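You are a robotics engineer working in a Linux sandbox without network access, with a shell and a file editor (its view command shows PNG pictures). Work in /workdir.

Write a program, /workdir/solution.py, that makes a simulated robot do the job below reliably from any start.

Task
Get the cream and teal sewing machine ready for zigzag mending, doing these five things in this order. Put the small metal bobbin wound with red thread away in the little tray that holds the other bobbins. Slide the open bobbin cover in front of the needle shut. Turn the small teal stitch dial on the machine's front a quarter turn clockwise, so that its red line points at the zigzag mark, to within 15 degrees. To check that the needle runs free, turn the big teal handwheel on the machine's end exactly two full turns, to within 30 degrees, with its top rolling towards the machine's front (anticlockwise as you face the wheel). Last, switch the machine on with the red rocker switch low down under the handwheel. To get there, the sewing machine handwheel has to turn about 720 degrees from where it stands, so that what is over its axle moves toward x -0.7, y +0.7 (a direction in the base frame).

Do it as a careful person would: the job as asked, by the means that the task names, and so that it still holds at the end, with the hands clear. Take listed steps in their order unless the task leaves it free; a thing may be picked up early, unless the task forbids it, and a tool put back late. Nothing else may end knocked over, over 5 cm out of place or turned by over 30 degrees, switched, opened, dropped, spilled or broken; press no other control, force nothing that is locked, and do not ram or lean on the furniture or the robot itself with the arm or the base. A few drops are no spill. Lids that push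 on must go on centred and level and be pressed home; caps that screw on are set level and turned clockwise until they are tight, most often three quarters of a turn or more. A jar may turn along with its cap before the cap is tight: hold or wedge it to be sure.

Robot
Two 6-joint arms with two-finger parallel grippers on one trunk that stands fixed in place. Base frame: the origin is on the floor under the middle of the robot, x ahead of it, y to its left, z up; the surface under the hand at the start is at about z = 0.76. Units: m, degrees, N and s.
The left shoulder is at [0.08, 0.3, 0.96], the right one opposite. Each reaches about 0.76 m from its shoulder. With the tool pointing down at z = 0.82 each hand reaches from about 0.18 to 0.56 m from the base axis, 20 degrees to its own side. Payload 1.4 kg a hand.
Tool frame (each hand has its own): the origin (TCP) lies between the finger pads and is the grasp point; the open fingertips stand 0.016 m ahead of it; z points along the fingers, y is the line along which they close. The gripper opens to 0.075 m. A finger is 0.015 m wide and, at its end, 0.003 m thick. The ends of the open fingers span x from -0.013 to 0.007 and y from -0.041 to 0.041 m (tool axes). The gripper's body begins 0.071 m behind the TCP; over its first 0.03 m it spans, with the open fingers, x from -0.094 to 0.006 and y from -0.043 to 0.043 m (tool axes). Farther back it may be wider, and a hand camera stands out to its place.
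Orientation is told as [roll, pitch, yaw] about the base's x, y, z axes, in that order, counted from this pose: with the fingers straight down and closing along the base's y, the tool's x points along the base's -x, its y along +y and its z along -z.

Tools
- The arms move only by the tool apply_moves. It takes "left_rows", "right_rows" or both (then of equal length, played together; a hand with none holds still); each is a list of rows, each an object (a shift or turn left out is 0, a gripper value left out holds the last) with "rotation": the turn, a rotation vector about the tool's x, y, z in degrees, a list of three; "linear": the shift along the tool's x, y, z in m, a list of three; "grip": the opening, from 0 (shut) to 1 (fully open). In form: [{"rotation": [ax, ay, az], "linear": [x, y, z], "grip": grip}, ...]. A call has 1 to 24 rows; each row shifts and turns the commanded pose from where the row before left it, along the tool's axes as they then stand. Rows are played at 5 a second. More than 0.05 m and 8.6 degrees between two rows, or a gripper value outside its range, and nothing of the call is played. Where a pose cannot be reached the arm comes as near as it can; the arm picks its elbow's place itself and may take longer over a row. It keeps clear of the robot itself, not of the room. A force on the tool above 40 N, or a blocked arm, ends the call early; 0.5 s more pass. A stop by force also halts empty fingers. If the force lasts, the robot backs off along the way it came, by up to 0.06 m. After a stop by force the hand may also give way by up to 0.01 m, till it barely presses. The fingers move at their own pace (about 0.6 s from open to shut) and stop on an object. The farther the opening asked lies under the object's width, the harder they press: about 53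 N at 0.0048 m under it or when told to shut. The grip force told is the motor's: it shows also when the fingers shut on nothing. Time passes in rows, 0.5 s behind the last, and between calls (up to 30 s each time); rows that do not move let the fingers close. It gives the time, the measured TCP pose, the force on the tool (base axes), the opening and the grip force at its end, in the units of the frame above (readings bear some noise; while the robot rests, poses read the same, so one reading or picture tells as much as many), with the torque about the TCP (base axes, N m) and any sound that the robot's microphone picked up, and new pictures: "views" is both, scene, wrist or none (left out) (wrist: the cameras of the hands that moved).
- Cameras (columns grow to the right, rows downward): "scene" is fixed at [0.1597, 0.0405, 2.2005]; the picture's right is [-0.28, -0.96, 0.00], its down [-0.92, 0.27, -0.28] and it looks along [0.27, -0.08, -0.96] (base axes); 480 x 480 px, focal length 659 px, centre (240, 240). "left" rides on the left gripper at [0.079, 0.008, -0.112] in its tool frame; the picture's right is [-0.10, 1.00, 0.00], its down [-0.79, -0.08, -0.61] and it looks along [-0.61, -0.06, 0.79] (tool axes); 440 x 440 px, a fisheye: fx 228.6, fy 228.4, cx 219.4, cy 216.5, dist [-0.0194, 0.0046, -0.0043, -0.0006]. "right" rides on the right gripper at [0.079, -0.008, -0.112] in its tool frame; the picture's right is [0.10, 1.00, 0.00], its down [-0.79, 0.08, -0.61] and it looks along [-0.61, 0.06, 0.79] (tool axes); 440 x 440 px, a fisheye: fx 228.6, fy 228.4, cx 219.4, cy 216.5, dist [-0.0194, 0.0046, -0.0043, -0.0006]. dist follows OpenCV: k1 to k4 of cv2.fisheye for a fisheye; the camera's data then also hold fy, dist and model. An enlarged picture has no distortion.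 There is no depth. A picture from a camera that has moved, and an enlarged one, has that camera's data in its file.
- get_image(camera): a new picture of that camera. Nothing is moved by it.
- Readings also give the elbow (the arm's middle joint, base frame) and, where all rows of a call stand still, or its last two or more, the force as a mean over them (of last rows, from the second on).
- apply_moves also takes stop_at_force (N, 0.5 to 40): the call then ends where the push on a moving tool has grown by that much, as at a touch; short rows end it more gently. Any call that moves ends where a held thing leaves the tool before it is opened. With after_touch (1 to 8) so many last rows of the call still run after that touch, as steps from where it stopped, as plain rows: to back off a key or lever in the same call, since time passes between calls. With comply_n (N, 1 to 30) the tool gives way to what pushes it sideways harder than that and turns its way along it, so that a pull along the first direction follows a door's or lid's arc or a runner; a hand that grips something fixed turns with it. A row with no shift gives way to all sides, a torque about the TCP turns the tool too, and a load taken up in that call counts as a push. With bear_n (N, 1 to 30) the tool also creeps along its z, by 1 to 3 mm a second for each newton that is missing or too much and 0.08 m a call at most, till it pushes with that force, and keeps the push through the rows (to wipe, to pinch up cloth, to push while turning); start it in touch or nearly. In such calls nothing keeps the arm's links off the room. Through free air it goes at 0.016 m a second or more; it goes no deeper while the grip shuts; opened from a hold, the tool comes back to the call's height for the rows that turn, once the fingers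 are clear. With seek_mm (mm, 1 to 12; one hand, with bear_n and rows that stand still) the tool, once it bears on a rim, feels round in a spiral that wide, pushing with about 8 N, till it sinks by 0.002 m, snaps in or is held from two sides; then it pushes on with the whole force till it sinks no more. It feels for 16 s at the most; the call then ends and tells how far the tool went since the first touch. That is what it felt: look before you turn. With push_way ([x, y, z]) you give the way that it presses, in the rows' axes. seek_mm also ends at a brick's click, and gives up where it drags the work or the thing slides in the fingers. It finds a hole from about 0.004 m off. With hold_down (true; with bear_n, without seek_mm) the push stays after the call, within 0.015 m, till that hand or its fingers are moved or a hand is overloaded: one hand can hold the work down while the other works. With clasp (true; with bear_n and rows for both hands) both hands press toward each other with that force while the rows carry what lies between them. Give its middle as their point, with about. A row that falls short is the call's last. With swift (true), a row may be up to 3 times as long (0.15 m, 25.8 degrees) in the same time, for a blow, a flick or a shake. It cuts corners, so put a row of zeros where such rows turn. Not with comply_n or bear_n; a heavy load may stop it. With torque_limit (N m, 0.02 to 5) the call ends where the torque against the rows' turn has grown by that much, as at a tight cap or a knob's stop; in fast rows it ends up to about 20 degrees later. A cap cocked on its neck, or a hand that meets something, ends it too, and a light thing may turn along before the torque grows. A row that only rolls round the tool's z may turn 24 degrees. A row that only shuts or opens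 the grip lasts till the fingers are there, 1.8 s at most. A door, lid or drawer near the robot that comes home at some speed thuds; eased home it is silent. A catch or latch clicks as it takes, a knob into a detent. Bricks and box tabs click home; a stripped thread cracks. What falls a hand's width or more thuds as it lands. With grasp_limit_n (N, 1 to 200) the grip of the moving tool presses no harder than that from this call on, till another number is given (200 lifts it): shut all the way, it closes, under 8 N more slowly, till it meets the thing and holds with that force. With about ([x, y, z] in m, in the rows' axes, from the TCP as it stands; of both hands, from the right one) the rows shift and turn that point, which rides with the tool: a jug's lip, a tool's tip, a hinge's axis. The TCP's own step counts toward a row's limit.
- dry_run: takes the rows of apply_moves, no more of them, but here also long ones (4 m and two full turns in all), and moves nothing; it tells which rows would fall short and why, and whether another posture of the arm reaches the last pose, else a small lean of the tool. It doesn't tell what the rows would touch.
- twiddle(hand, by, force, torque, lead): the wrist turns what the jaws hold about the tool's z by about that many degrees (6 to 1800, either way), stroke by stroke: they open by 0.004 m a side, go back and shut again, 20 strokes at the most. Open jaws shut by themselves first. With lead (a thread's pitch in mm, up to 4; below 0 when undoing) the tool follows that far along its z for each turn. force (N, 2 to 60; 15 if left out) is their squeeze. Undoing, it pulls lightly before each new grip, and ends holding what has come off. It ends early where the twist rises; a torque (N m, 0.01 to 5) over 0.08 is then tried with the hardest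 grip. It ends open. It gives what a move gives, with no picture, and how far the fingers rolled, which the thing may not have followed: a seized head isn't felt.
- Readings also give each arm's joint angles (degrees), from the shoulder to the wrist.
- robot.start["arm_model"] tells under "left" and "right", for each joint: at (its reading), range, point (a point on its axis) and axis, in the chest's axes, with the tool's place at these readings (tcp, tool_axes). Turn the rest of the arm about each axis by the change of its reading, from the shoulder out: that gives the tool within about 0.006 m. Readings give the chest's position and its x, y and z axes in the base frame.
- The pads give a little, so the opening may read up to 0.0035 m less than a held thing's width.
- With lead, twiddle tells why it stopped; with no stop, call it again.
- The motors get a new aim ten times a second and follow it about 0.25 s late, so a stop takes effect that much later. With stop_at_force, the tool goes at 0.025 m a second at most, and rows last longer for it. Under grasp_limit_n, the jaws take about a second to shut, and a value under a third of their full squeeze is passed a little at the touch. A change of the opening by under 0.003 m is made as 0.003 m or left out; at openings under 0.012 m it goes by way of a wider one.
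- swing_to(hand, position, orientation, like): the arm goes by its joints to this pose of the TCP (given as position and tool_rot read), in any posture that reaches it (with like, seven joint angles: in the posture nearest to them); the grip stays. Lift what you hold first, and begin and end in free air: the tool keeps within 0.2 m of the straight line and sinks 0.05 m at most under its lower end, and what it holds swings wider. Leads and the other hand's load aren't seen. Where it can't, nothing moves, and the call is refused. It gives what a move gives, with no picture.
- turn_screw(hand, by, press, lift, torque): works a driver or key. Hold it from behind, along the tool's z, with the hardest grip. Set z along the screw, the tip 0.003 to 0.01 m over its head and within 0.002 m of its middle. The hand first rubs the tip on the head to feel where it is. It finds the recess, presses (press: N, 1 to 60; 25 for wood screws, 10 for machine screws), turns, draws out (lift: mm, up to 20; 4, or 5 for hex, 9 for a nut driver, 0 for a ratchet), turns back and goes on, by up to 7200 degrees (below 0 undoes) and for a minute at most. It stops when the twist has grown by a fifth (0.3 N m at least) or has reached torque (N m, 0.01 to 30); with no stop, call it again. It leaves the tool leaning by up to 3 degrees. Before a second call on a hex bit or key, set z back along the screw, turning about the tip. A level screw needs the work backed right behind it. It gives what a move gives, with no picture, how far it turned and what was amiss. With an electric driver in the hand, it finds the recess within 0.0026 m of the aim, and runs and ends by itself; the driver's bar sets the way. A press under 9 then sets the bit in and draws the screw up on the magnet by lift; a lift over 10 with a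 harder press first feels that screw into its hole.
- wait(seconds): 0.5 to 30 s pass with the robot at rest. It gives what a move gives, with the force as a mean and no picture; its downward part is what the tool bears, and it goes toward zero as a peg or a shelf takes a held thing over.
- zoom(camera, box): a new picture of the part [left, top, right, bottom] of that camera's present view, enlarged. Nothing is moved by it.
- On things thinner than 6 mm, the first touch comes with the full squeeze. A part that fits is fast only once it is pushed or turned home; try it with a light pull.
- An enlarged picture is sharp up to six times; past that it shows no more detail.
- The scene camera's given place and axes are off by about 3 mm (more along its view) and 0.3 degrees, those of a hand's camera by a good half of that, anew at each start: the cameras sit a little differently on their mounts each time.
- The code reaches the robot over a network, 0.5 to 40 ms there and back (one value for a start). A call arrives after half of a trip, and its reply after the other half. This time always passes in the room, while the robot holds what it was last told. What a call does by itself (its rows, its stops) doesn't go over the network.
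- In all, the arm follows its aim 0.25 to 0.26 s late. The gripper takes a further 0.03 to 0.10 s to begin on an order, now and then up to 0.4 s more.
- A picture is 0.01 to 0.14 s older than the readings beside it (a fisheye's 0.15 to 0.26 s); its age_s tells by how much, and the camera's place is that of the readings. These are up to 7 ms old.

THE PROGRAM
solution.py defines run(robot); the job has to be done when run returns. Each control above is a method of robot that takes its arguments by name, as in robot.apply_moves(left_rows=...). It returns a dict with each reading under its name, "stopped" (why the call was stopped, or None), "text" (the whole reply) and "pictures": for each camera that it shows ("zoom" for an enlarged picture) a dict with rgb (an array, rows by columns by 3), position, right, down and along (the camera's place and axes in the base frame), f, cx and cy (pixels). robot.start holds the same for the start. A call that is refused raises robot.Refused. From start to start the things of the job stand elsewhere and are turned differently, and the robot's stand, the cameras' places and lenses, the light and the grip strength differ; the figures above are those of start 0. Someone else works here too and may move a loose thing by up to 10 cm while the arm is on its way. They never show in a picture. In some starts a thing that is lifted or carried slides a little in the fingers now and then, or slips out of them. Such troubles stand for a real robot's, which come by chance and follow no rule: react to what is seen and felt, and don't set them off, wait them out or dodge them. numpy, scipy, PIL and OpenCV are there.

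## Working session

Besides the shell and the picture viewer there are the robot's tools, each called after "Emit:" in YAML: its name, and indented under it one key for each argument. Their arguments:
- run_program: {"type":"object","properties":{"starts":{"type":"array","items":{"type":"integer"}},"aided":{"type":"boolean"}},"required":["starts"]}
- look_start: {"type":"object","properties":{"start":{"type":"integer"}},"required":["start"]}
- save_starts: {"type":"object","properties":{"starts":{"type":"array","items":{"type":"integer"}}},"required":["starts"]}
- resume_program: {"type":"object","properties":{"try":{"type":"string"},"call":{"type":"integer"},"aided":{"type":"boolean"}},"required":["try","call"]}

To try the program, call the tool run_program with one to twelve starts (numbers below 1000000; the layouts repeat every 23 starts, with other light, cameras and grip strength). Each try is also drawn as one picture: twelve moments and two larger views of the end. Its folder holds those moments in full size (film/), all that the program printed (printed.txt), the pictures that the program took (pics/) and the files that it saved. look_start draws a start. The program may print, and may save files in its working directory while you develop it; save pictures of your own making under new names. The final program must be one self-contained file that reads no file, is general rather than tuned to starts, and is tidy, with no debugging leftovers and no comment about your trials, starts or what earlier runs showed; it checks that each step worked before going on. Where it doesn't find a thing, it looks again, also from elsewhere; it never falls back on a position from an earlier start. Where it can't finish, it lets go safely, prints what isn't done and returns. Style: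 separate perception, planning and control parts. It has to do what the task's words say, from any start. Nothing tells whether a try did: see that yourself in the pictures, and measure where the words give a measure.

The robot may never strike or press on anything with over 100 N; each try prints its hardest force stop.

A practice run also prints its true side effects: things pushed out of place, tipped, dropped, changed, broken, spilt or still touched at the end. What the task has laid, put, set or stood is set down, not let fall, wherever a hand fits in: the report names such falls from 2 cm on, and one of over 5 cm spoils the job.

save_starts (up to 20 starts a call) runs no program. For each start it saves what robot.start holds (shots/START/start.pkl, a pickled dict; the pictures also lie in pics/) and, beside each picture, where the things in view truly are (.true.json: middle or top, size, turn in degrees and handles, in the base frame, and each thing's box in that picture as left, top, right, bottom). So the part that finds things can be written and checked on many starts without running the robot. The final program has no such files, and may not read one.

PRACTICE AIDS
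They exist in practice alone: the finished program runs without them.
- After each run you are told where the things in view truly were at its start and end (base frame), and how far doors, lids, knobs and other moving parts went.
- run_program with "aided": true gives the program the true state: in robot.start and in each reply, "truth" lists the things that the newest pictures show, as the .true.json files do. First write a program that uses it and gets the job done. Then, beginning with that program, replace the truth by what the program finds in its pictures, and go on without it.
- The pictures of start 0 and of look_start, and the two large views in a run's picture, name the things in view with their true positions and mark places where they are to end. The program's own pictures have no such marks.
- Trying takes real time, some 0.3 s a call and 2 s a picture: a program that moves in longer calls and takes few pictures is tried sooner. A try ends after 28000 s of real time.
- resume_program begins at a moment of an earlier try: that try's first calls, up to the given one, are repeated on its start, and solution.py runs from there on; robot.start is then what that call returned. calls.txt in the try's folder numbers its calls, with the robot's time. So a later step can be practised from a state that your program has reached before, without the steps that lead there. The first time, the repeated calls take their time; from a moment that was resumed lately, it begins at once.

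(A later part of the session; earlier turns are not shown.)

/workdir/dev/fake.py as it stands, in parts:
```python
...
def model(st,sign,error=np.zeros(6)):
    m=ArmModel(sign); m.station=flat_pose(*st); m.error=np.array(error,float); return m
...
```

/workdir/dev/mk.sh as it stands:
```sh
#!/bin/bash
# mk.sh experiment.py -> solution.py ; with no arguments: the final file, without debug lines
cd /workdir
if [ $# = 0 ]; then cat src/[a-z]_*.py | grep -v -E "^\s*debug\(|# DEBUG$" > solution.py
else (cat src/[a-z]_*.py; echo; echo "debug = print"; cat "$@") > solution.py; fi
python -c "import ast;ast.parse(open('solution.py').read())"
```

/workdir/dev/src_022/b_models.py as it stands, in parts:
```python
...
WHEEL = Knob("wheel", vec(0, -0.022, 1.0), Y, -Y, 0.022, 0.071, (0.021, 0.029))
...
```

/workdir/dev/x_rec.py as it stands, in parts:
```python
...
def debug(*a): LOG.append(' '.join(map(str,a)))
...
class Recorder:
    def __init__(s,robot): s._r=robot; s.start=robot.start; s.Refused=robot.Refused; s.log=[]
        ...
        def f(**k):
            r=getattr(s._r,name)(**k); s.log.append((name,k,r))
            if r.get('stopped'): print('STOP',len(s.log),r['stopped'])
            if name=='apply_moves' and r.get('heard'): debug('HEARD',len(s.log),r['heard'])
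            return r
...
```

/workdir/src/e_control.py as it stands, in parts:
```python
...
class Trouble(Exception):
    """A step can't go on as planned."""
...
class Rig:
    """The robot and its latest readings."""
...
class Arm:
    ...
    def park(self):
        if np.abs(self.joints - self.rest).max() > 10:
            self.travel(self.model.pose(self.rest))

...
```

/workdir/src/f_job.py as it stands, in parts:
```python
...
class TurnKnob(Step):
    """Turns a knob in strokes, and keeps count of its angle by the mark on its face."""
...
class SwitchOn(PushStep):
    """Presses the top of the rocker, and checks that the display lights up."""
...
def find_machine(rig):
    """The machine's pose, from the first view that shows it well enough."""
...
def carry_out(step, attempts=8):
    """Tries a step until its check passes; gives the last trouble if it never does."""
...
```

Emit:
run_program:
  starts: [121,171,220,313,685]

```text
start 121: the program ran to its end; ended at 596 s after 413 calls; force stops 0; side effects: none; picture: runs/023_start121/film.png
truly, at the start (base frame, m): bobbin middle [0.677, 0.192, 0.766], turned 66.0 degrees; bobbin tray top [0.735, 0.283, 0.763], turned 135.0 degrees; sewing machine bobbin cover middle [0.801, 0.175, 0.837], slid to 0.042 (shut 0.0, open 0.042); sewing machine stitch dial middle [0.634, -0.059, 0.96], turned to 0.0 degrees (shut 0.0, open 180.0); sewing machine handwheel middle [0.642, -0.164, 1.0], turned to -0.0 degrees (shut 0.0, open 360.0); sewing machine power switch middle [0.633, -0.145, 0.805], turned to -7.0 degrees (shut -7.0, open 7.0); pin cushion middle [0.42, -0.219, 0.78]; folded top middle [0.578, -0.34, 0.836], turned -129.0 degrees; folded shirt middle [0.573, -0.343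, 0.813], turned -128.0 degrees; folded jeans middle [0.573, -0.338, 0.78], turned -130.0 degrees; thread spool middle [0.348, -0.093, 0.786], turned 135.0 degrees; thread spool middle [0.397, -0.072, 0.786], turned 135.0 degrees; thread spool middle [0.419, -0.023, 0.786], turned 135.0 degrees; bobbin middle [0.685, 0.305, 0.77], turned 45.0 degrees; sewing desk right top drawer middle [0.484, -0.102, 0.623], slid to 0.0 (shut 0.0, open 0.343); bobbin middle [0.713, 0.333, 0.77], turned 45.0 degrees
truly, at the end (base frame, m): bobbin middle [0.721, 0.286, 0.77], turned 63.0 degrees; bobbin tray top [0.735, 0.283, 0.763], turned 135.0 degrees; sewing machine bobbin cover middle [0.831, 0.145, 0.837], slid to 0.0 (shut 0.0, open 0.042); sewing machine stitch dial middle [0.634, -0.059, 0.96], turned to 90.0 degrees (shut 0.0, open 180.0); sewing machine handwheel middle [0.642, -0.164, 1.0], turned to 718.4 degrees (shut 0.0, open 360.0); sewing machine power switch middle [0.633, -0.145, 0.805], turned to 7.0 degrees (shut -7.0, open 7.0); pin cushion middle [0.42, -0.219, 0.78]; folded top middle [0.578, -0.34, 0.836], turned -129.0 degrees; folded shirt middle [0.573, -0.343, 0.813], turned -128.0 degrees; folded jeans middle [0.573, -0.338, 0.78], turned -130.0 degrees; thread spool middle [0.348, -0.093, 0.786], turned 135.0 degrees; thread spool middle [0.397, -0.072, 0.786], turned 135.0 degrees; thread spool middle [0.419, -0.023, 0.786], turned 135.0 degrees
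truly, parts that move: sewing machine bobbin cover slides from 0 (shut) to 42 (open) mm: 42 at the start, -0 to 42 on the way, 0 at the end; sewing machine stitch dial turns from 0 (shut) to 180 (open) degrees: 0 at the start, 0 to 91.2 on the way, 90 at the end; sewing machine handwheel turns from 0 (shut) to 360 (open) degrees: -0 at the start, -0 to 718.4 on the way, 718.4 at the end; sewing machine power switch turns from -7 (shut) to 7 (open) degrees: -7 at the start, -7 to 7 on the way, 7 at the end; sewing desk right top drawer slides from 0 (shut) to 343 (open) mm: 0 at the start, 0 to 0 on the way, 0 at the end; sewing machine speed slider slides from 0 (shut) to 50 (open) mm: 0 at the start, 0 to 0 on the way, 0 at the end; sewing machine start button slides from 0 (shut) to 2 (open) mm: -0 at the start, -0 to -0 on the way, -0 at the end; sewing machine presser foot slides from 0 (shut) to 12 (open) mm: 12 at the start, 11.9 to 12 on the way, 11.9 at the end
All done.

start 171: the program ran to its end; ended at 633 s after 455 calls; force stops 0; side effects: none; picture: runs/023_start171/film.png
truly, at the start (base frame, m): bobbin middle [0.471, 0.262, 0.766], turned -166.0 degrees; bobbin tray top [0.47, 0.37, 0.763], turned 180.0 degrees; sewing machine bobbin cover middle [0.593, 0.34, 0.837], slid to 0.042 (shut 0.0, open 0.042); sewing machine stitch dial middle [0.64, 0.057, 0.96], turned to 0.0 degrees (shut 0.0, open 180.0); sewing machine handwheel middle [0.72, -0.012, 1.0], turned to -0.0 degrees (shut 0.0, open 360.0); sewing machine power switch middle [0.7, -0.004, 0.805], turned to -7.0 degrees (shut -7.0, open 7.0); bobbin middle [0.419, 0.35, 0.77], turned 90.0 degrees; bobbin middle [0.419, 0.39, 0.77], turned 90.0 degrees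; bobbin middle [0.487, 0.35, 0.77], turned 90.0 degrees; bobbin middle [0.453, 0.39, 0.77], turned 90.0 degrees; bobbin tray middle [0.47, 0.37, 0.766], turned 180.0 degrees; thread spool middle [0.462, -0.17, 0.786], turned -180.0 degrees; bobbin middle [0.487, 0.39, 0.77], turned 90.0 degrees; bobbin middle [0.521, 0.35, 0.77], turned 90.0 degrees; bobbin middle [0.521, 0.39, 0.77], turned 90.0 degrees; thread spool middle [0.482, -0.12, 0.786], turned -180.0 degrees
truly, at the end (base frame, m): bobbin middle [0.45, 0.36, 0.77], turned -167.0 degrees; bobbin tray top [0.47, 0.37, 0.763], turned 180.0 degrees; sewing machine bobbin cover middle [0.635, 0.34, 0.837], slid to 0.0 (shut 0.0, open 0.042); sewing machine stitch dial middle [0.64, 0.057, 0.96], turned to 90.0 degrees (shut 0.0, open 180.0); sewing machine handwheel middle [0.72, -0.012, 1.0], turned to 722.2 degrees (shut 0.0, open 360.0); sewing machine power switch middle [0.7, -0.004, 0.805], turned to 7.0 degrees (shut -7.0, open 7.0); bobbin middle [0.419, 0.39, 0.77], turned 90.0 degrees; bobbin middle [0.419, 0.35, 0.77], turned 90.0 degrees; bobbin middle [0.453, 0.39, 0.77], turned 90.0 degrees; bobbin tray middle [0.47, 0.37, 0.766], turned 180.0 degrees; bobbin middle [0.487, 0.39, 0.77], turned 90.0 degrees; bobbin middle [0.487, 0.35, 0.77], turned 90.0 degrees; bobbin middle [0.521, 0.39, 0.77], turned 90.0 degrees; bobbin middle [0.521, 0.35, 0.77], turned 90.0 degrees; thread spool middle [0.462, -0.17, 0.786], turned -180.0 degrees; sewing machine start button middle [0.662, 0.338, 0.95], slid to -0.0 (shut 0.0, open 0.002)
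truly, parts that move: sewing machine bobbin cover slides from 0 (shut) to 42 (open) mm: 42 at the start, -0 to 42 on the way, 0 at the end; sewing machine stitch dial turns from 0 (shut) to 180 (open) degrees: 0 at the start, 0 to 90.4 on the way, 90 at the end; sewing machine handwheel turns from 0 (shut) to 360 (open) degrees: -0 at the start, -0.1 to 722.2 on the way, 722.2 at the end; sewing machine power switch turns from -7 (shut) to 7 (open) degrees: -7 at the start, -7 to 7 on the way, 7 at the end; sewing machine start button slides from 0 (shut) to 2 (open) mm: -0 at the start, -0 to -0 on the way, -0 at the end; sewing machine speed slider slides from 0 (shut) to 50 (open) mm: 0 at the start, 0 to 0 on the way, 0 at the end; sewing machine needle bar slides from 0 (shut) to 11 (open) mm: 0 at the start, 0 to 0.6 on the way, 0.6 at the end; sewing machine presser foot slides from 0 (shut) to 12 (open) mm: 12 at the start, 11.9 to 12 on the way, 11.9 at the end
Trying to switch the machine on: stopped in row 7 (right hand): the arm was blocked (hand on something outside); the commanded pose is now the measured one.
All done.

start 220: the program ran to its end; ended at 651 s after 472 calls; force stops 0; side effects: none; picture: runs/023_start220/film.png
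truly, at the start (base frame, m): bobbin middle [0.485, 0.19, 0.766], turned -73.0 degrees; bobbin tray top [0.47, 0.27, 0.763], turned 180.0 degrees; sewing machine bobbin cover middle [0.593, 0.24, 0.837], slid to 0.042 (shut 0.0, open 0.042); sewing machine stitch dial middle [0.64, -0.043, 0.96], turned to 0.0 degrees (shut 0.0, open 180.0); sewing machine handwheel middle [0.72, -0.112, 1.0], turned to -0.0 degrees (shut 0.0, open 360.0); sewing machine power switch middle [0.7, -0.104, 0.805], turned to -7.0 degrees (shut -7.0, open 7.0); bobbin middle [0.419, 0.29, 0.77], turned 90.0 degrees; thread spool middle [0.462, -0.27, 0.786], turned -180.0 degrees; bobbin middle [0.419, 0.25, 0.77], turned 90.0 degrees; bobbin middle [0.453, 0.29, 0.77], turned 90.0 degrees; bobbin tray middle [0.47, 0.27, 0.766], turned 180.0 degrees; bobbin middle [0.487, 0.29, 0.77], turned 90.0 degrees; thread spool middle [0.482, -0.22, 0.786], turned -180.0 degrees; bobbin middle [0.487, 0.25, 0.77], turned 90.0 degrees; bobbin middle [0.521, 0.29, 0.77], turned 90.0 degrees; bobbin middle [0.521, 0.25, 0.77], turned 90.0 degrees
truly, at the end (base frame, m): bobbin middle [0.448, 0.263, 0.77], turned -77.0 degrees; bobbin tray top [0.47, 0.27, 0.763], turned 180.0 degrees; sewing machine bobbin cover middle [0.635, 0.24, 0.837], slid to 0.0 (shut 0.0, open 0.042); sewing machine stitch dial middle [0.64, -0.043, 0.96], turned to 90.0 degrees (shut 0.0, open 180.0); sewing machine handwheel middle [0.72, -0.112, 1.0], turned to 718.6 degrees (shut 0.0, open 360.0); sewing machine power switch middle [0.7, -0.104, 0.805], turned to 7.0 degrees (shut -7.0, open 7.0); bobbin middle [0.419, 0.29, 0.77], turned 90.0 degrees; bobbin middle [0.419, 0.25, 0.77], turned 90.0 degrees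; bobbin middle [0.453, 0.29, 0.77], turned 90.0 degrees; thread spool middle [0.462, -0.27, 0.786], turned -180.0 degrees; bobbin middle [0.487, 0.29, 0.77], turned 90.0 degrees; bobbin tray middle [0.47, 0.27, 0.766], turned 180.0 degrees; bobbin middle [0.487, 0.25, 0.77], turned 90.0 degrees; thread spool middle [0.482, -0.22, 0.786], turned -180.0 degrees; bobbin middle [0.521, 0.29, 0.77], turned 90.0 degrees; bobbin middle [0.521, 0.25, 0.77], turned 90.0 degrees
truly, parts that move: sewing machine bobbin cover slides from 0 (shut) to 42 (open) mm: 42 at the start, -0 to 42 on the way, 0 at the end; sewing machine stitch dial turns from 0 (shut) to 180 (open) degrees: 0 at the start, 0 to 90 on the way, 90 at the end; sewing machine handwheel turns from 0 (shut) to 360 (open) degrees: -0 at the start, -0 to 719 on the way, 718.6 at the end; sewing machine power switch turns from -7 (shut) to 7 (open) degrees: -7 at the start, -7 to 7 on the way, 7 at the end; sewing machine start button slides from 0 (shut) to 2 (open) mm: -0 at the start, -0 to -0 on the way, -0 at the end; sewing machine speed slider slides from 0 (shut) to 50 (open) mm: 0 at the start, 0 to 0 on the way, 0 at the end; sewing machine needle bar slides from 0 (shut) to 11 (open) mm: 0 at the start, 0 to 0.6 on the way, 0.6 at the end; sewing machine presser foot slides from 0 (shut) to 12 (open) mm: 12 at the start, 11.9 to 12 on the way, 11.9 at the end
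Trying to turn the handwheel twice round: the right arm doesn't reach that far.
All done.

start 313: the program ran to its end; ended at 525 s after 394 calls; force stops 0; side effects: none; picture: runs/023_start313/film.png
truly, at the start (base frame, m): bobbin middle [0.445, 0.311, 0.766], turned -7.0 degrees; bobbin tray top [0.42, 0.42, 0.763], turned 180.0 degrees; sewing machine bobbin cover middle [0.543, 0.39, 0.837], slid to 0.042 (shut 0.0, open 0.042); sewing machine stitch dial middle [0.59, 0.107, 0.96], turned to 0.0 degrees (shut 0.0, open 180.0); sewing machine handwheel middle [0.67, 0.038, 1.0], turned to -0.0 degrees (shut 0.0, open 360.0); sewing machine power switch middle [0.65, 0.046, 0.805], turned to -7.0 degrees (shut -7.0, open 7.0); bobbin middle [0.369, 0.4, 0.77], turned 90.0 degrees; bobbin middle [0.437, 0.4, 0.77], turned 90.0 degrees; bobbin middle [0.471, 0.4, 0.77], turned 90.0 degrees; bobbin tray middle [0.42, 0.42, 0.766], turned 180.0 degrees; bobbin middle [0.403, 0.44, 0.77], turned 90.0 degrees; bobbin middle [0.369, 0.44, 0.77], turned 90.0 degrees; bobbin middle [0.437, 0.44, 0.77], turned 90.0 degrees; bobbin middle [0.471, 0.44, 0.77], turned 90.0 degrees; thread spool middle [0.412, -0.12, 0.786], turned -180.0 degrees; pin cushion middle [0.552, -0.158, 0.78]
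truly, at the end (base frame, m): bobbin middle [0.404, 0.411, 0.77], turned -9.0 degrees; bobbin tray top [0.42, 0.42, 0.763], turned 180.0 degrees; sewing machine bobbin cover middle [0.585, 0.39, 0.837], slid to 0.0 (shut 0.0, open 0.042); sewing machine stitch dial middle [0.59, 0.107, 0.96], turned to 90.0 degrees (shut 0.0, open 180.0); sewing machine handwheel middle [0.67, 0.038, 1.0], turned to 723.4 degrees (shut 0.0, open 360.0); sewing machine power switch middle [0.65, 0.046, 0.805], turned to 7.0 degrees (shut -7.0, open 7.0); bobbin middle [0.369, 0.4, 0.77], turned 90.0 degrees; bobbin middle [0.369, 0.44, 0.77], turned 90.0 degrees; bobbin middle [0.403, 0.44, 0.77], turned 90.0 degrees; bobbin middle [0.437, 0.4, 0.77], turned 90.0 degrees; bobbin tray middle [0.42, 0.42, 0.766], turned 180.0 degrees; bobbin middle [0.437, 0.44, 0.77], turned 90.0 degrees; bobbin middle [0.471, 0.4, 0.77], turned 90.0 degrees; sewing machine start button middle [0.612, 0.388, 0.95], slid to -0.0 (shut 0.0, open 0.002); sewing machine speed slider middle [0.61, 0.282, 1.011], slid to 0.0 (shut 0.0, open 0.05); bobbin middle [0.471, 0.44, 0.77], turned 90.0 degrees
truly, parts that move: sewing machine bobbin cover slides from 0 (shut) to 42 (open) mm: 42 at the start, -0 to 42 on the way, 0 at the end; sewing machine stitch dial turns from 0 (shut) to 180 (open) degrees: 0 at the start, 0 to 90 on the way, 90 at the end; sewing machine handwheel turns from 0 (shut) to 360 (open) degrees: -0 at the start, -0.1 to 723.4 on the way, 723.4 at the end; sewing machine power switch turns from -7 (shut) to 7 (open) degrees: -7 at the start, -7 to 7 on the way, 7 at the end; sewing machine speed slider slides from 0 (shut) to 50 (open) mm: 0 at the start, 0 to 0 on the way, 0 at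 the end; sewing machine start button slides from 0 (shut) to 2 (open) mm: -0 at the start, -0 to -0 on the way, -0 at the end; sewing machine needle bar slides from 0 (shut) to 11 (open) mm: 0 at the start, 0 to 0.6 on the way, 0.6 at the end; sewing machine presser foot slides from 0 (shut) to 12 (open) mm: 12 at the start, 11.9 to 12 on the way, 11.9 at the end
All done.

start 685: the program ran to its end; ended at 1049 s after 734 calls; force stops 0; side effects: none; picture: runs/023_start685/film.png
truly, at the start (base frame, m): bobbin middle [0.524, 0.19, 0.766], turned 132.0 degrees; bobbin tray top [0.52, 0.32, 0.763], turned 180.0 degrees; sewing machine bobbin cover middle [0.643, 0.29, 0.837], slid to 0.042 (shut 0.0, open 0.042); sewing machine stitch dial middle [0.69, 0.007, 0.96], turned to 0.0 degrees (shut 0.0, open 180.0); sewing machine handwheel middle [0.77, -0.062, 1.0], turned to -0.0 degrees (shut 0.0, open 360.0); sewing machine power switch middle [0.75, -0.054, 0.805], turned to -7.0 degrees (shut -7.0, open 7.0); bobbin middle [0.469, 0.3, 0.77], turned 90.0 degrees; bobbin middle [0.469, 0.34, 0.77], turned 90.0 degrees; bobbin middle [0.503, 0.34, 0.77], turned 90.0 degrees; thread spool middle [0.512, -0.22, 0.786], turned -180.0 degrees; bobbin tray middle [0.52, 0.32, 0.766], turned 180.0 degrees; bobbin middle [0.537, 0.3, 0.77], turned 90.0 degrees; bobbin middle [0.537, 0.34, 0.77], turned 90.0 degrees; bobbin middle [0.571, 0.3, 0.77], turned 90.0 degrees; thread spool middle [0.532, -0.17, 0.786], turned -180.0 degrees; bobbin middle [0.571, 0.34, 0.77], turned 90.0 degrees
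truly, at the end (base frame, m): bobbin middle [0.506, 0.308, 0.77], turned 133.0 degrees; bobbin tray top [0.52, 0.32, 0.763], turned -180.0 degrees; sewing machine bobbin cover middle [0.685, 0.29, 0.837], slid to 0.0 (shut 0.0, open 0.042); sewing machine stitch dial middle [0.69, 0.007, 0.96], turned to 90.0 degrees (shut 0.0, open 180.0); sewing machine handwheel middle [0.77, -0.062, 1.0], turned to 720.0 degrees (shut 0.0, open 360.0); sewing machine power switch middle [0.75, -0.054, 0.805], turned to 6.9 degrees (shut -7.0, open 7.0); bobbin middle [0.469, 0.34, 0.77], turned 90.0 degrees; bobbin middle [0.469, 0.3, 0.77], turned 90.0 degrees; bobbin middle [0.503, 0.34, 0.77], turned 90.0 degrees; bobbin tray middle [0.52, 0.32, 0.766], turned -180.0 degrees; bobbin middle [0.537, 0.34, 0.77], turned 90.0 degrees; thread spool middle [0.512, -0.22, 0.786], turned -180.0 degrees; bobbin middle [0.537, 0.3, 0.77], turned 90.0 degrees; bobbin middle [0.571, 0.34, 0.77], turned 90.0 degrees; bobbin middle [0.571, 0.3, 0.77], turned 90.0 degrees; thread spool middle [0.532, -0.17, 0.786], turned -180.0 degrees
truly, parts that move: sewing machine bobbin cover slides from 0 (shut) to 42 (open) mm: 42 at the start, -0 to 42 on the way, 0 at the end; sewing machine stitch dial turns from 0 (shut) to 180 (open) degrees: 0 at the start, 0 to 90 on the way, 90 at the end; sewing machine handwheel turns from 0 (shut) to 360 (open) degrees: -0 at the start, -0 to 720.1 on the way, 720 at the end; sewing machine power switch turns from -7 (shut) to 7 (open) degrees: -7 at the start, -7 to 7 on the way, 6.9 at the end; sewing machine start button slides from 0 (shut) to 2 (open) mm: -0 at the start, -0 to -0 on the way, -0 at the end; sewing machine speed slider slides from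 0 (shut) to 50 (open) mm: 0 at the start, 0 to 0 on the way, 0 at the end; sewing machine needle bar slides from 0 (shut) to 11 (open) mm: 0 at the start, 0 to 0.7 on the way, 0.7 at the end; sewing machine presser foot slides from 0 (shut) to 12 (open) mm: 12 at the start, 11.9 to 12 on the way, 11.9 at the end
Trying to turn the handwheel twice round: the right arm doesn't reach that far.
Trying to switch the machine on: the display stays dark.
All done.
```

```bash
cd /workdir && grep -n -i "block" runs/023_start171/calls.txt | cut -c1-300; sed -n '395,425p' runs/023_start171/calls.txt | cut -c1-200; ls runs/023_start171/pics | tail -8
```

```text
395 541.3 s apply_moves
396 542.6 s apply_moves
397 544.0 s apply_moves
398 545.3 s apply_moves
399 546.6 s apply_moves
400 548.5 s apply_moves
401 549.4 s apply_moves
402 550.8 s apply_moves
403 552.1 s apply_moves
404 553.7 s apply_moves
405 555.5 s apply_moves
406 557.2 s apply_moves
407 558.5 s wait
408 558.5 s get_image
409 558.6 s zoom
410 565.6 s apply_moves
411 567.7 s apply_moves
412 569.0 s wait
413 569.0 s get_image
414 569.0 s zoom
415 570.4 s apply_moves
416 571.9 s apply_moves
417 573.2 s apply_moves
418 574.5 s apply_moves
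419 576.0 s apply_moves
420 577.3 s wait
421 577.3 s get_image
422 577.4 s zoom
423 578.5 s apply_moves
424 579.6 s apply_moves
425 581.0 s apply_moves
496_right.json
496_right.png
497_zoom.json
497_zoom.png
500_right.json
500_right.png
501_zoom.json
501_zoom.png
```

View /workdir/runs/023_start171/film.png

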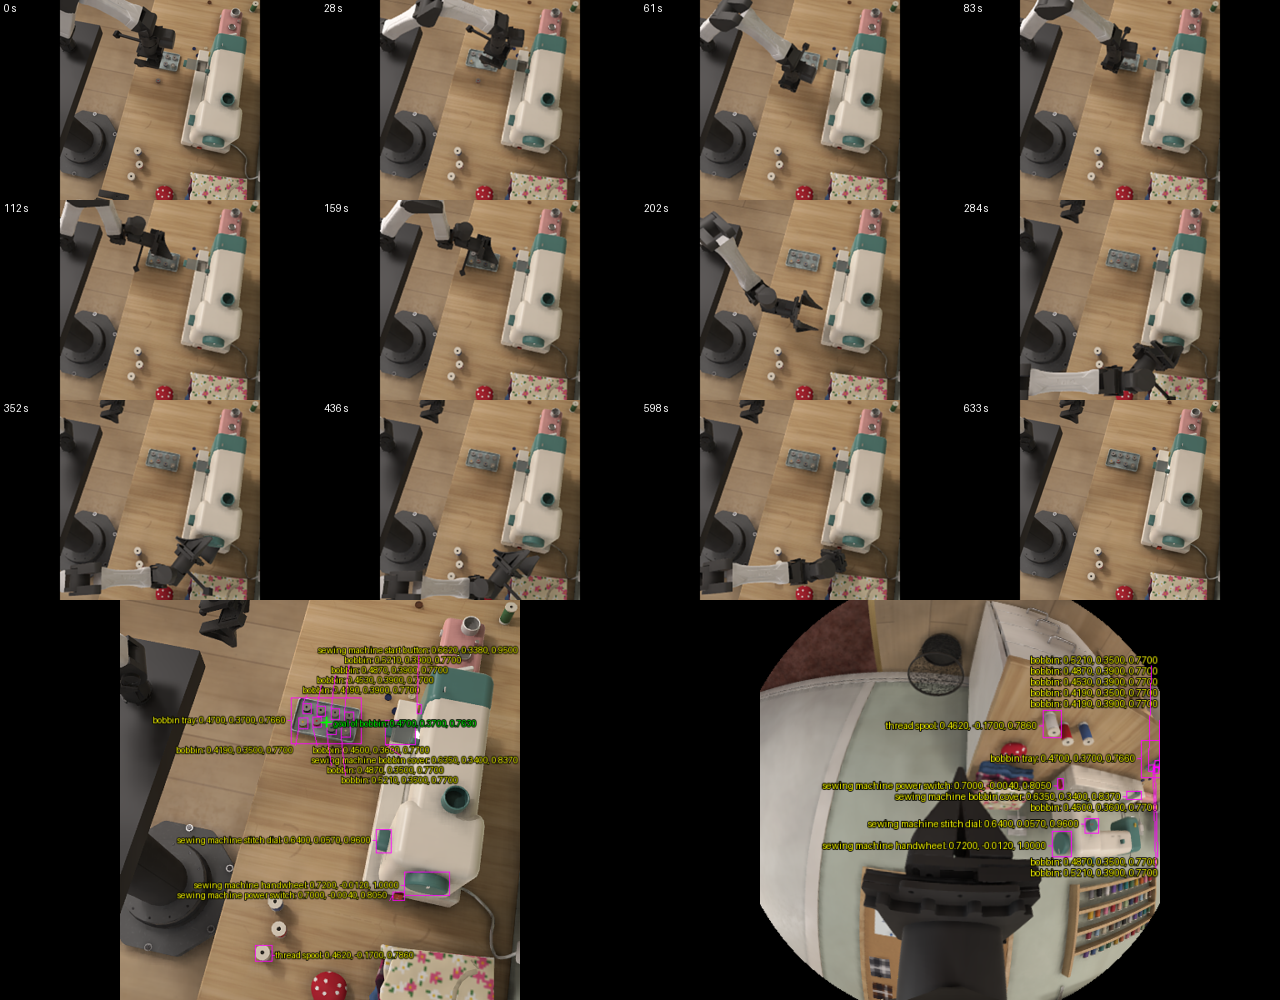

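```bash
cd /workdir && cat > dev/x7.py <<'E'

def _tinit(self,*a):
    import traceback
    Exception.__init__(self,*a); debug('RAISED',a[0][:30],'>'.join(f.name for f in traceback.extract_stack()[-8:-1]))
Trouble.__init__=_tinit
def run(robot):
    rig=Rig(robot); station=find_machine(rig)
    for arm in rig.arms: arm.model.station=station
    carry_out(TurnKnob(rig,"wheel",WHEEL,720,12,False)); carry_out(SwitchOn(rig))
    for arm in rig.arms: arm.park()
E
dev/mk.sh dev/x7.py dev/x_rec.py
```

```text
(no output)
```

Emit:
run_program:
  starts: [171,220,685]

```text
start 171: the program ran to its end; ended at 440 s after 326 calls; force stops 0; side effects: none; picture: runs/024_start171/film.png
truly, at the start (base frame, m): bobbin middle [0.471, 0.262, 0.766], turned -166.0 degrees; bobbin tray top [0.47, 0.37, 0.763], turned 180.0 degrees; sewing machine bobbin cover middle [0.593, 0.34, 0.837], slid to 0.042 (shut 0.0, open 0.042); sewing machine stitch dial middle [0.64, 0.057, 0.96], turned to 0.0 degrees (shut 0.0, open 180.0); sewing machine handwheel middle [0.72, -0.012, 1.0], turned to -0.0 degrees (shut 0.0, open 360.0); sewing machine power switch middle [0.7, -0.004, 0.805], turned to -7.0 degrees (shut -7.0, open 7.0); bobbin middle [0.419, 0.35, 0.77], turned 90.0 degrees; bobbin middle [0.419, 0.39, 0.77], turned 90.0 degrees; bobbin middle [0.487, 0.35, 0.77], turned 90.0 degrees; bobbin middle [0.453, 0.39, 0.77], turned 90.0 degrees; bobbin tray middle [0.47, 0.37, 0.766], turned 180.0 degrees; thread spool middle [0.462, -0.17, 0.786], turned -180.0 degrees; bobbin middle [0.487, 0.39, 0.77], turned 90.0 degrees; bobbin middle [0.521, 0.35, 0.77], turned 90.0 degrees; bobbin middle [0.521, 0.39, 0.77], turned 90.0 degrees; thread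 spool middle [0.482, -0.12, 0.786], turned -180.0 degrees
truly, at the end (base frame, m): bobbin middle [0.471, 0.262, 0.766], turned -166.0 degrees; bobbin tray top [0.47, 0.37, 0.763], turned 180.0 degrees; sewing machine bobbin cover middle [0.593, 0.34, 0.837], slid to 0.042 (shut 0.0, open 0.042); sewing machine stitch dial middle [0.64, 0.057, 0.96], turned to 0.0 degrees (shut 0.0, open 180.0); sewing machine handwheel middle [0.72, -0.012, 1.0], turned to 720.8 degrees (shut 0.0, open 360.0); sewing machine power switch middle [0.7, -0.004, 0.805], turned to 7.0 degrees (shut -7.0, open 7.0); bobbin middle [0.419, 0.39, 0.77], turned 90.0 degrees; bobbin middle [0.419, 0.35, 0.77], turned 90.0 degrees; bobbin middle [0.453, 0.39, 0.77], turned 90.0 degrees; bobbin tray middle [0.47, 0.37, 0.766], turned 180.0 degrees; bobbin middle [0.487, 0.39, 0.77], turned 90.0 degrees; bobbin middle [0.487, 0.35, 0.77], turned 90.0 degrees; bobbin middle [0.521, 0.39, 0.77], turned 90.0 degrees; bobbin middle [0.521, 0.35, 0.77], turned 90.0 degrees; thread spool middle [0.462, -0.17, 0.786], turned -180.0 degrees; sewing machine start button middle [0.662, 0.338, 0.95], slid to -0.0 (shut 0.0, open 0.002)
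truly, parts that move: sewing machine bobbin cover slides from 0 (shut) to 42 (open) mm: 42 at the start, 42 to 42 on the way, 42 at the end; sewing machine stitch dial turns from 0 (shut) to 180 (open) degrees: 0 at the start, 0 to 0 on the way, 0 at the end; sewing machine handwheel turns from 0 (shut) to 360 (open) degrees: -0 at the start, -0 to 720.8 on the way, 720.8 at the end; sewing machine power switch turns from -7 (shut) to 7 (open) degrees: -7 at the start, -7 to 7 on the way, 7 at the end; sewing machine speed slider slides from 0 (shut) to 50 (open) mm: 0 at the start, 0 to 0 on the way, 0 at the end; sewing desk right top drawer slides from 0 (shut) to 343 (open) mm: 0 at the start, 0 to 0 on the way, 0 at the end; sewing machine start button slides from 0 (shut) to 2 (open) mm: -0 at the start, -0 to -0 on the way, -0 at the end; sewing machine needle bar slides from 0 (shut) to 11 (open) mm: 0.6 at the start, 0.6 to 0.6 on the way, 0.6 at the end

start 220: the program ran to its end; ended at 448 s after 324 calls; force stops 0; side effects: none; picture: runs/024_start220/film.png
truly, at the start (base frame, m): bobbin middle [0.485, 0.19, 0.766], turned -73.0 degrees; bobbin tray top [0.47, 0.27, 0.763], turned 180.0 degrees; sewing machine bobbin cover middle [0.593, 0.24, 0.837], slid to 0.042 (shut 0.0, open 0.042); sewing machine stitch dial middle [0.64, -0.043, 0.96], turned to 0.0 degrees (shut 0.0, open 180.0); sewing machine handwheel middle [0.72, -0.112, 1.0], turned to -0.0 degrees (shut 0.0, open 360.0); sewing machine power switch middle [0.7, -0.104, 0.805], turned to -7.0 degrees (shut -7.0, open 7.0); bobbin middle [0.419, 0.29, 0.77], turned 90.0 degrees; thread spool middle [0.462, -0.27, 0.786], turned -180.0 degrees; bobbin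 middle [0.419, 0.25, 0.77], turned 90.0 degrees; bobbin middle [0.453, 0.29, 0.77], turned 90.0 degrees; bobbin tray middle [0.47, 0.27, 0.766], turned 180.0 degrees; bobbin middle [0.487, 0.29, 0.77], turned 90.0 degrees; thread spool middle [0.482, -0.22, 0.786], turned -180.0 degrees; bobbin middle [0.487, 0.25, 0.77], turned 90.0 degrees; bobbin middle [0.521, 0.29, 0.77], turned 90.0 degrees; bobbin middle [0.521, 0.25, 0.77], turned 90.0 degrees
truly, at the end (base frame, m): bobbin middle [0.485, 0.19, 0.766], turned -73.0 degrees; bobbin tray top [0.47, 0.27, 0.763], turned 180.0 degrees; sewing machine bobbin cover middle [0.593, 0.24, 0.837], slid to 0.042 (shut 0.0, open 0.042); sewing machine stitch dial middle [0.64, -0.043, 0.96], turned to 0.0 degrees (shut 0.0, open 180.0); sewing machine handwheel middle [0.72, -0.112, 1.0], turned to 718.9 degrees (shut 0.0, open 360.0); sewing machine power switch middle [0.7, -0.104, 0.805], turned to 7.0 degrees (shut -7.0, open 7.0); bobbin middle [0.419, 0.29, 0.77], turned 90.0 degrees; bobbin middle [0.419, 0.25, 0.77], turned 90.0 degrees; bobbin middle [0.453, 0.29, 0.77], turned 90.0 degrees; thread spool middle [0.462, -0.27, 0.786], turned -180.0 degrees; bobbin middle [0.487, 0.29, 0.77], turned 90.0 degrees; bobbin tray middle [0.47, 0.27, 0.766], turned 180.0 degrees; bobbin middle [0.487, 0.25, 0.77], turned 90.0 degrees; thread spool middle [0.482, -0.22, 0.786], turned -180.0 degrees; bobbin middle [0.521, 0.29, 0.77], turned 90.0 degrees; bobbin middle [0.521, 0.25, 0.77], turned 90.0 degrees
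truly, parts that move: sewing machine bobbin cover slides from 0 (shut) to 42 (open) mm: 42 at the start, 42 to 42 on the way, 42 at the end; sewing machine stitch dial turns from 0 (shut) to 180 (open) degrees: 0 at the start, 0 to 0 on the way, 0 at the end; sewing machine handwheel turns from 0 (shut) to 360 (open) degrees: -0 at the start, -0 to 718.9 on the way, 718.9 at the end; sewing machine power switch turns from -7 (shut) to 7 (open) degrees: -7 at the start, -7 to 7 on the way, 7 at the end; sewing machine speed slider slides from 0 (shut) to 50 (open) mm: 0 at the start, 0 to 0 on the way, 0 at the end; sewing desk right top drawer slides from 0 (shut) to 343 (open) mm: 0 at the start, 0 to 0 on the way, 0 at the end; sewing machine start button slides from 0 (shut) to 2 (open) mm: -0 at the start, -0 to -0 on the way, -0 at the end; sewing machine needle bar slides from 0 (shut) to 11 (open) mm: 0.6 at the start, 0.6 to 0.6 on the way, 0.6 at the end
Trying to wheel: the right arm doesn't reach that far.

start 685: the program ran to its end; ended at 774 s after 543 calls; force stops 0; side effects: none; picture: runs/024_start685/film.png
truly, at the start (base frame, m): bobbin middle [0.524, 0.19, 0.766], turned 132.0 degrees; bobbin tray top [0.52, 0.32, 0.763], turned 180.0 degrees; sewing machine bobbin cover middle [0.643, 0.29, 0.837], slid to 0.042 (shut 0.0, open 0.042); sewing machine stitch dial middle [0.69, 0.007, 0.96], turned to 0.0 degrees (shut 0.0, open 180.0); sewing machine handwheel middle [0.77, -0.062, 1.0], turned to -0.0 degrees (shut 0.0, open 360.0); sewing machine power switch middle [0.75, -0.054, 0.805], turned to -7.0 degrees (shut -7.0, open 7.0); bobbin middle [0.469, 0.3, 0.77], turned 90.0 degrees; bobbin middle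 [0.469, 0.34, 0.77], turned 90.0 degrees; bobbin middle [0.503, 0.34, 0.77], turned 90.0 degrees; thread spool middle [0.512, -0.22, 0.786], turned -180.0 degrees; bobbin tray middle [0.52, 0.32, 0.766], turned 180.0 degrees; bobbin middle [0.537, 0.3, 0.77], turned 90.0 degrees; bobbin middle [0.537, 0.34, 0.77], turned 90.0 degrees; bobbin middle [0.571, 0.3, 0.77], turned 90.0 degrees; thread spool middle [0.532, -0.17, 0.786], turned -180.0 degrees; bobbin middle [0.571, 0.34, 0.77], turned 90.0 degrees
truly, at the end (base frame, m): bobbin middle [0.524, 0.19, 0.766], turned 132.0 degrees; bobbin tray top [0.52, 0.32, 0.763], turned 180.0 degrees; sewing machine bobbin cover middle [0.643, 0.29, 0.837], slid to 0.042 (shut 0.0, open 0.042); sewing machine stitch dial middle [0.69, 0.007, 0.96], turned to 0.0 degrees (shut 0.0, open 180.0); sewing machine handwheel middle [0.77, -0.062, 1.0], turned to 715.7 degrees (shut 0.0, open 360.0); sewing machine power switch middle [0.75, -0.054, 0.805], turned to 7.0 degrees (shut -7.0, open 7.0); bobbin middle [0.469, 0.34, 0.77], turned 90.0 degrees; bobbin middle [0.469, 0.3, 0.77], turned 90.0 degrees; bobbin middle [0.503, 0.34, 0.77], turned 90.0 degrees; bobbin tray middle [0.52, 0.32, 0.766], turned 180.0 degrees; bobbin middle [0.537, 0.34, 0.77], turned 90.0 degrees; thread spool middle [0.512, -0.22, 0.786], turned -180.0 degrees; bobbin middle [0.537, 0.3, 0.77], turned 90.0 degrees; bobbin middle [0.571, 0.34, 0.77], turned 90.0 degrees; bobbin middle [0.571, 0.3, 0.77], turned 90.0 degrees; thread spool middle [0.532, -0.17, 0.786], turned -180.0 degrees
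truly, parts that move: sewing machine bobbin cover slides from 0 (shut) to 42 (open) mm: 42 at the start, 42 to 42 on the way, 42 at the end; sewing machine stitch dial turns from 0 (shut) to 180 (open) degrees: 0 at the start, 0 to 0 on the way, 0 at the end; sewing machine handwheel turns from 0 (shut) to 360 (open) degrees: -0 at the start, -0.3 to 715.7 on the way, 715.7 at the end; sewing machine power switch turns from -7 (shut) to 7 (open) degrees: -7 at the start, -7 to 7 on the way, 7 at the end; sewing machine speed slider slides from 0 (shut) to 50 (open) mm: 0 at the start, 0 to 0 on the way, 0 at the end; sewing desk right top drawer slides from 0 (shut) to 343 (open) mm: 0 at the start, 0 to 0 on the way, 0 at the end; sewing machine start button slides from 0 (shut) to 2 (open) mm: -0 at the start, -0 to -0 on the way, -0 at the end; sewing machine needle bar slides from 0 (shut) to 11 (open) mm: 0.7 at the start, 0.7 to 0.7 on the way, 0.7 at the end
Trying to wheel: the right arm doesn't reach that far.
```

```bash
cd /workdir && cp dev/final_023.py solution.py; for d in runs/024_*; do echo == $d; grep -E "RAISED|STOP|right |count|HEARD" $d/log.txt | cut -c1-150;  grep -E "  N " $d/log.txt | tr -s ' ' | sed 's/ N / /' | tr '\n' ';' | cut -c1-1500; echo; done
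```

```text
== runs/024_start171
   2 right -30 60 130
   8 count 0.0 0.0 16.0
  88 count 242.8 240.0 123.5
 184 count 506.8 240.0 250.1
 261 count 706.8 181.2 348.9
 282 count 721.0 13.2 373.2
 312 HEARD 312 click
 304 0.0 [ 1. -1.6 0.9]; 305 1.0 [ 0.6 -1.2 0.9]; 306 2.3 [ 0.6 -0.2 1. ]; 307 3.4 [0.5 0.4 1. ]; 308 4.9 [0.2 1.3 1. ]; 309 6.4 [-0.2 2.5 1.6]; 310 7.7 [-0.2 3.3 1.4]; 311 9.6 [-0.7 4.5 1.6]; 312 11.4 [-0.3 7.7 2.6];

== runs/024_start220
   2 right -30 55 135
   7 count 0.0 0.0 12.9
  11 RAISED the right arm doesn't reach th do>turn>take_hold>line_up>glide>trace>posture
  11 Trying to wheel: the right arm doesn't reach that far.
  12 RAISED the right arm doesn't reach th <module>>run>run>carry_out>let_go>trace>posture
  12 right -30 60 130
  16 count -0.1 0.0 25.3
 103 count 237.5 240.0 142.8
 190 count 475.1 240.0 261.0
 260 count 676.5 208.2 357.1
 284 count 718.8 43.5 386.7
 310 HEARD 310 click
 304 0.0 [-0.6 -1.4 -0.8]; 305 0.9 [-0.4 -0.7 -0.7]; 306 1.9 [-0.2 -0.4 -0.7]; 307 3.4 [-0.5 0.5 -0.7]; 308 4.7 [-0.9 1.3 -0.7]; 309 6.3 [-1. 2.1 -0.7]; 310 8.0 [-0.2 4.6 -0.4];

== runs/024_start685
   2 right 70 -110 -65
   8 count 0.0 0.0 15.2
 132 count 245.1 240.0 196.6
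 143 RAISED the right arm doesn't reach th do>turn>take_hold>slide_in>run_up>step_to>posture
 143 Trying to wheel: the right arm doesn't reach that far.
 145 right 70 -100 -70
 151 count 245.2 0.0 233.5
 338 count 495.5 240.0 481.4
 479 count 687.9 190.8 668.9
 504 count 716.0 27.3 715.2
 529 HEARD 529 click
 523 0.0 [ 1. -1.6 0.8]; 524 0.9 [ 1.2 -0.7 1.1]; 525 1.8 [ 1.5 -0.2 0.6]; 526 3.1 [1.5 0.6 0.4]; 527 4.5 [1.8 1.8 0.2]; 528 5.6 [1.8 2.4 0.1]; 529 7.3 [1.4 6.2 0.9];
```

```bash
cd /workdir && cmp solution.py dev/final_023.py && echo same && wc -l solution.py src/*.py && ls runs | tail -20
```

```text
same
  1685 solution.py
   112 src/a_geometry.py
   155 src/b_models.py
   454 src/c_perception.py
   302 src/d_planning.py
   290 src/e_control.py
   391 src/f_job.py
  3389 total
019_start72
019_start84
020_start1
020_start57
020_start58
020_start72
021_start46
021_start72
021_start84
022_start51
022_start72
022_start84
023_start121
023_start171
023_start220
023_start313
023_start685
024_start171
024_start220
024_start685
```

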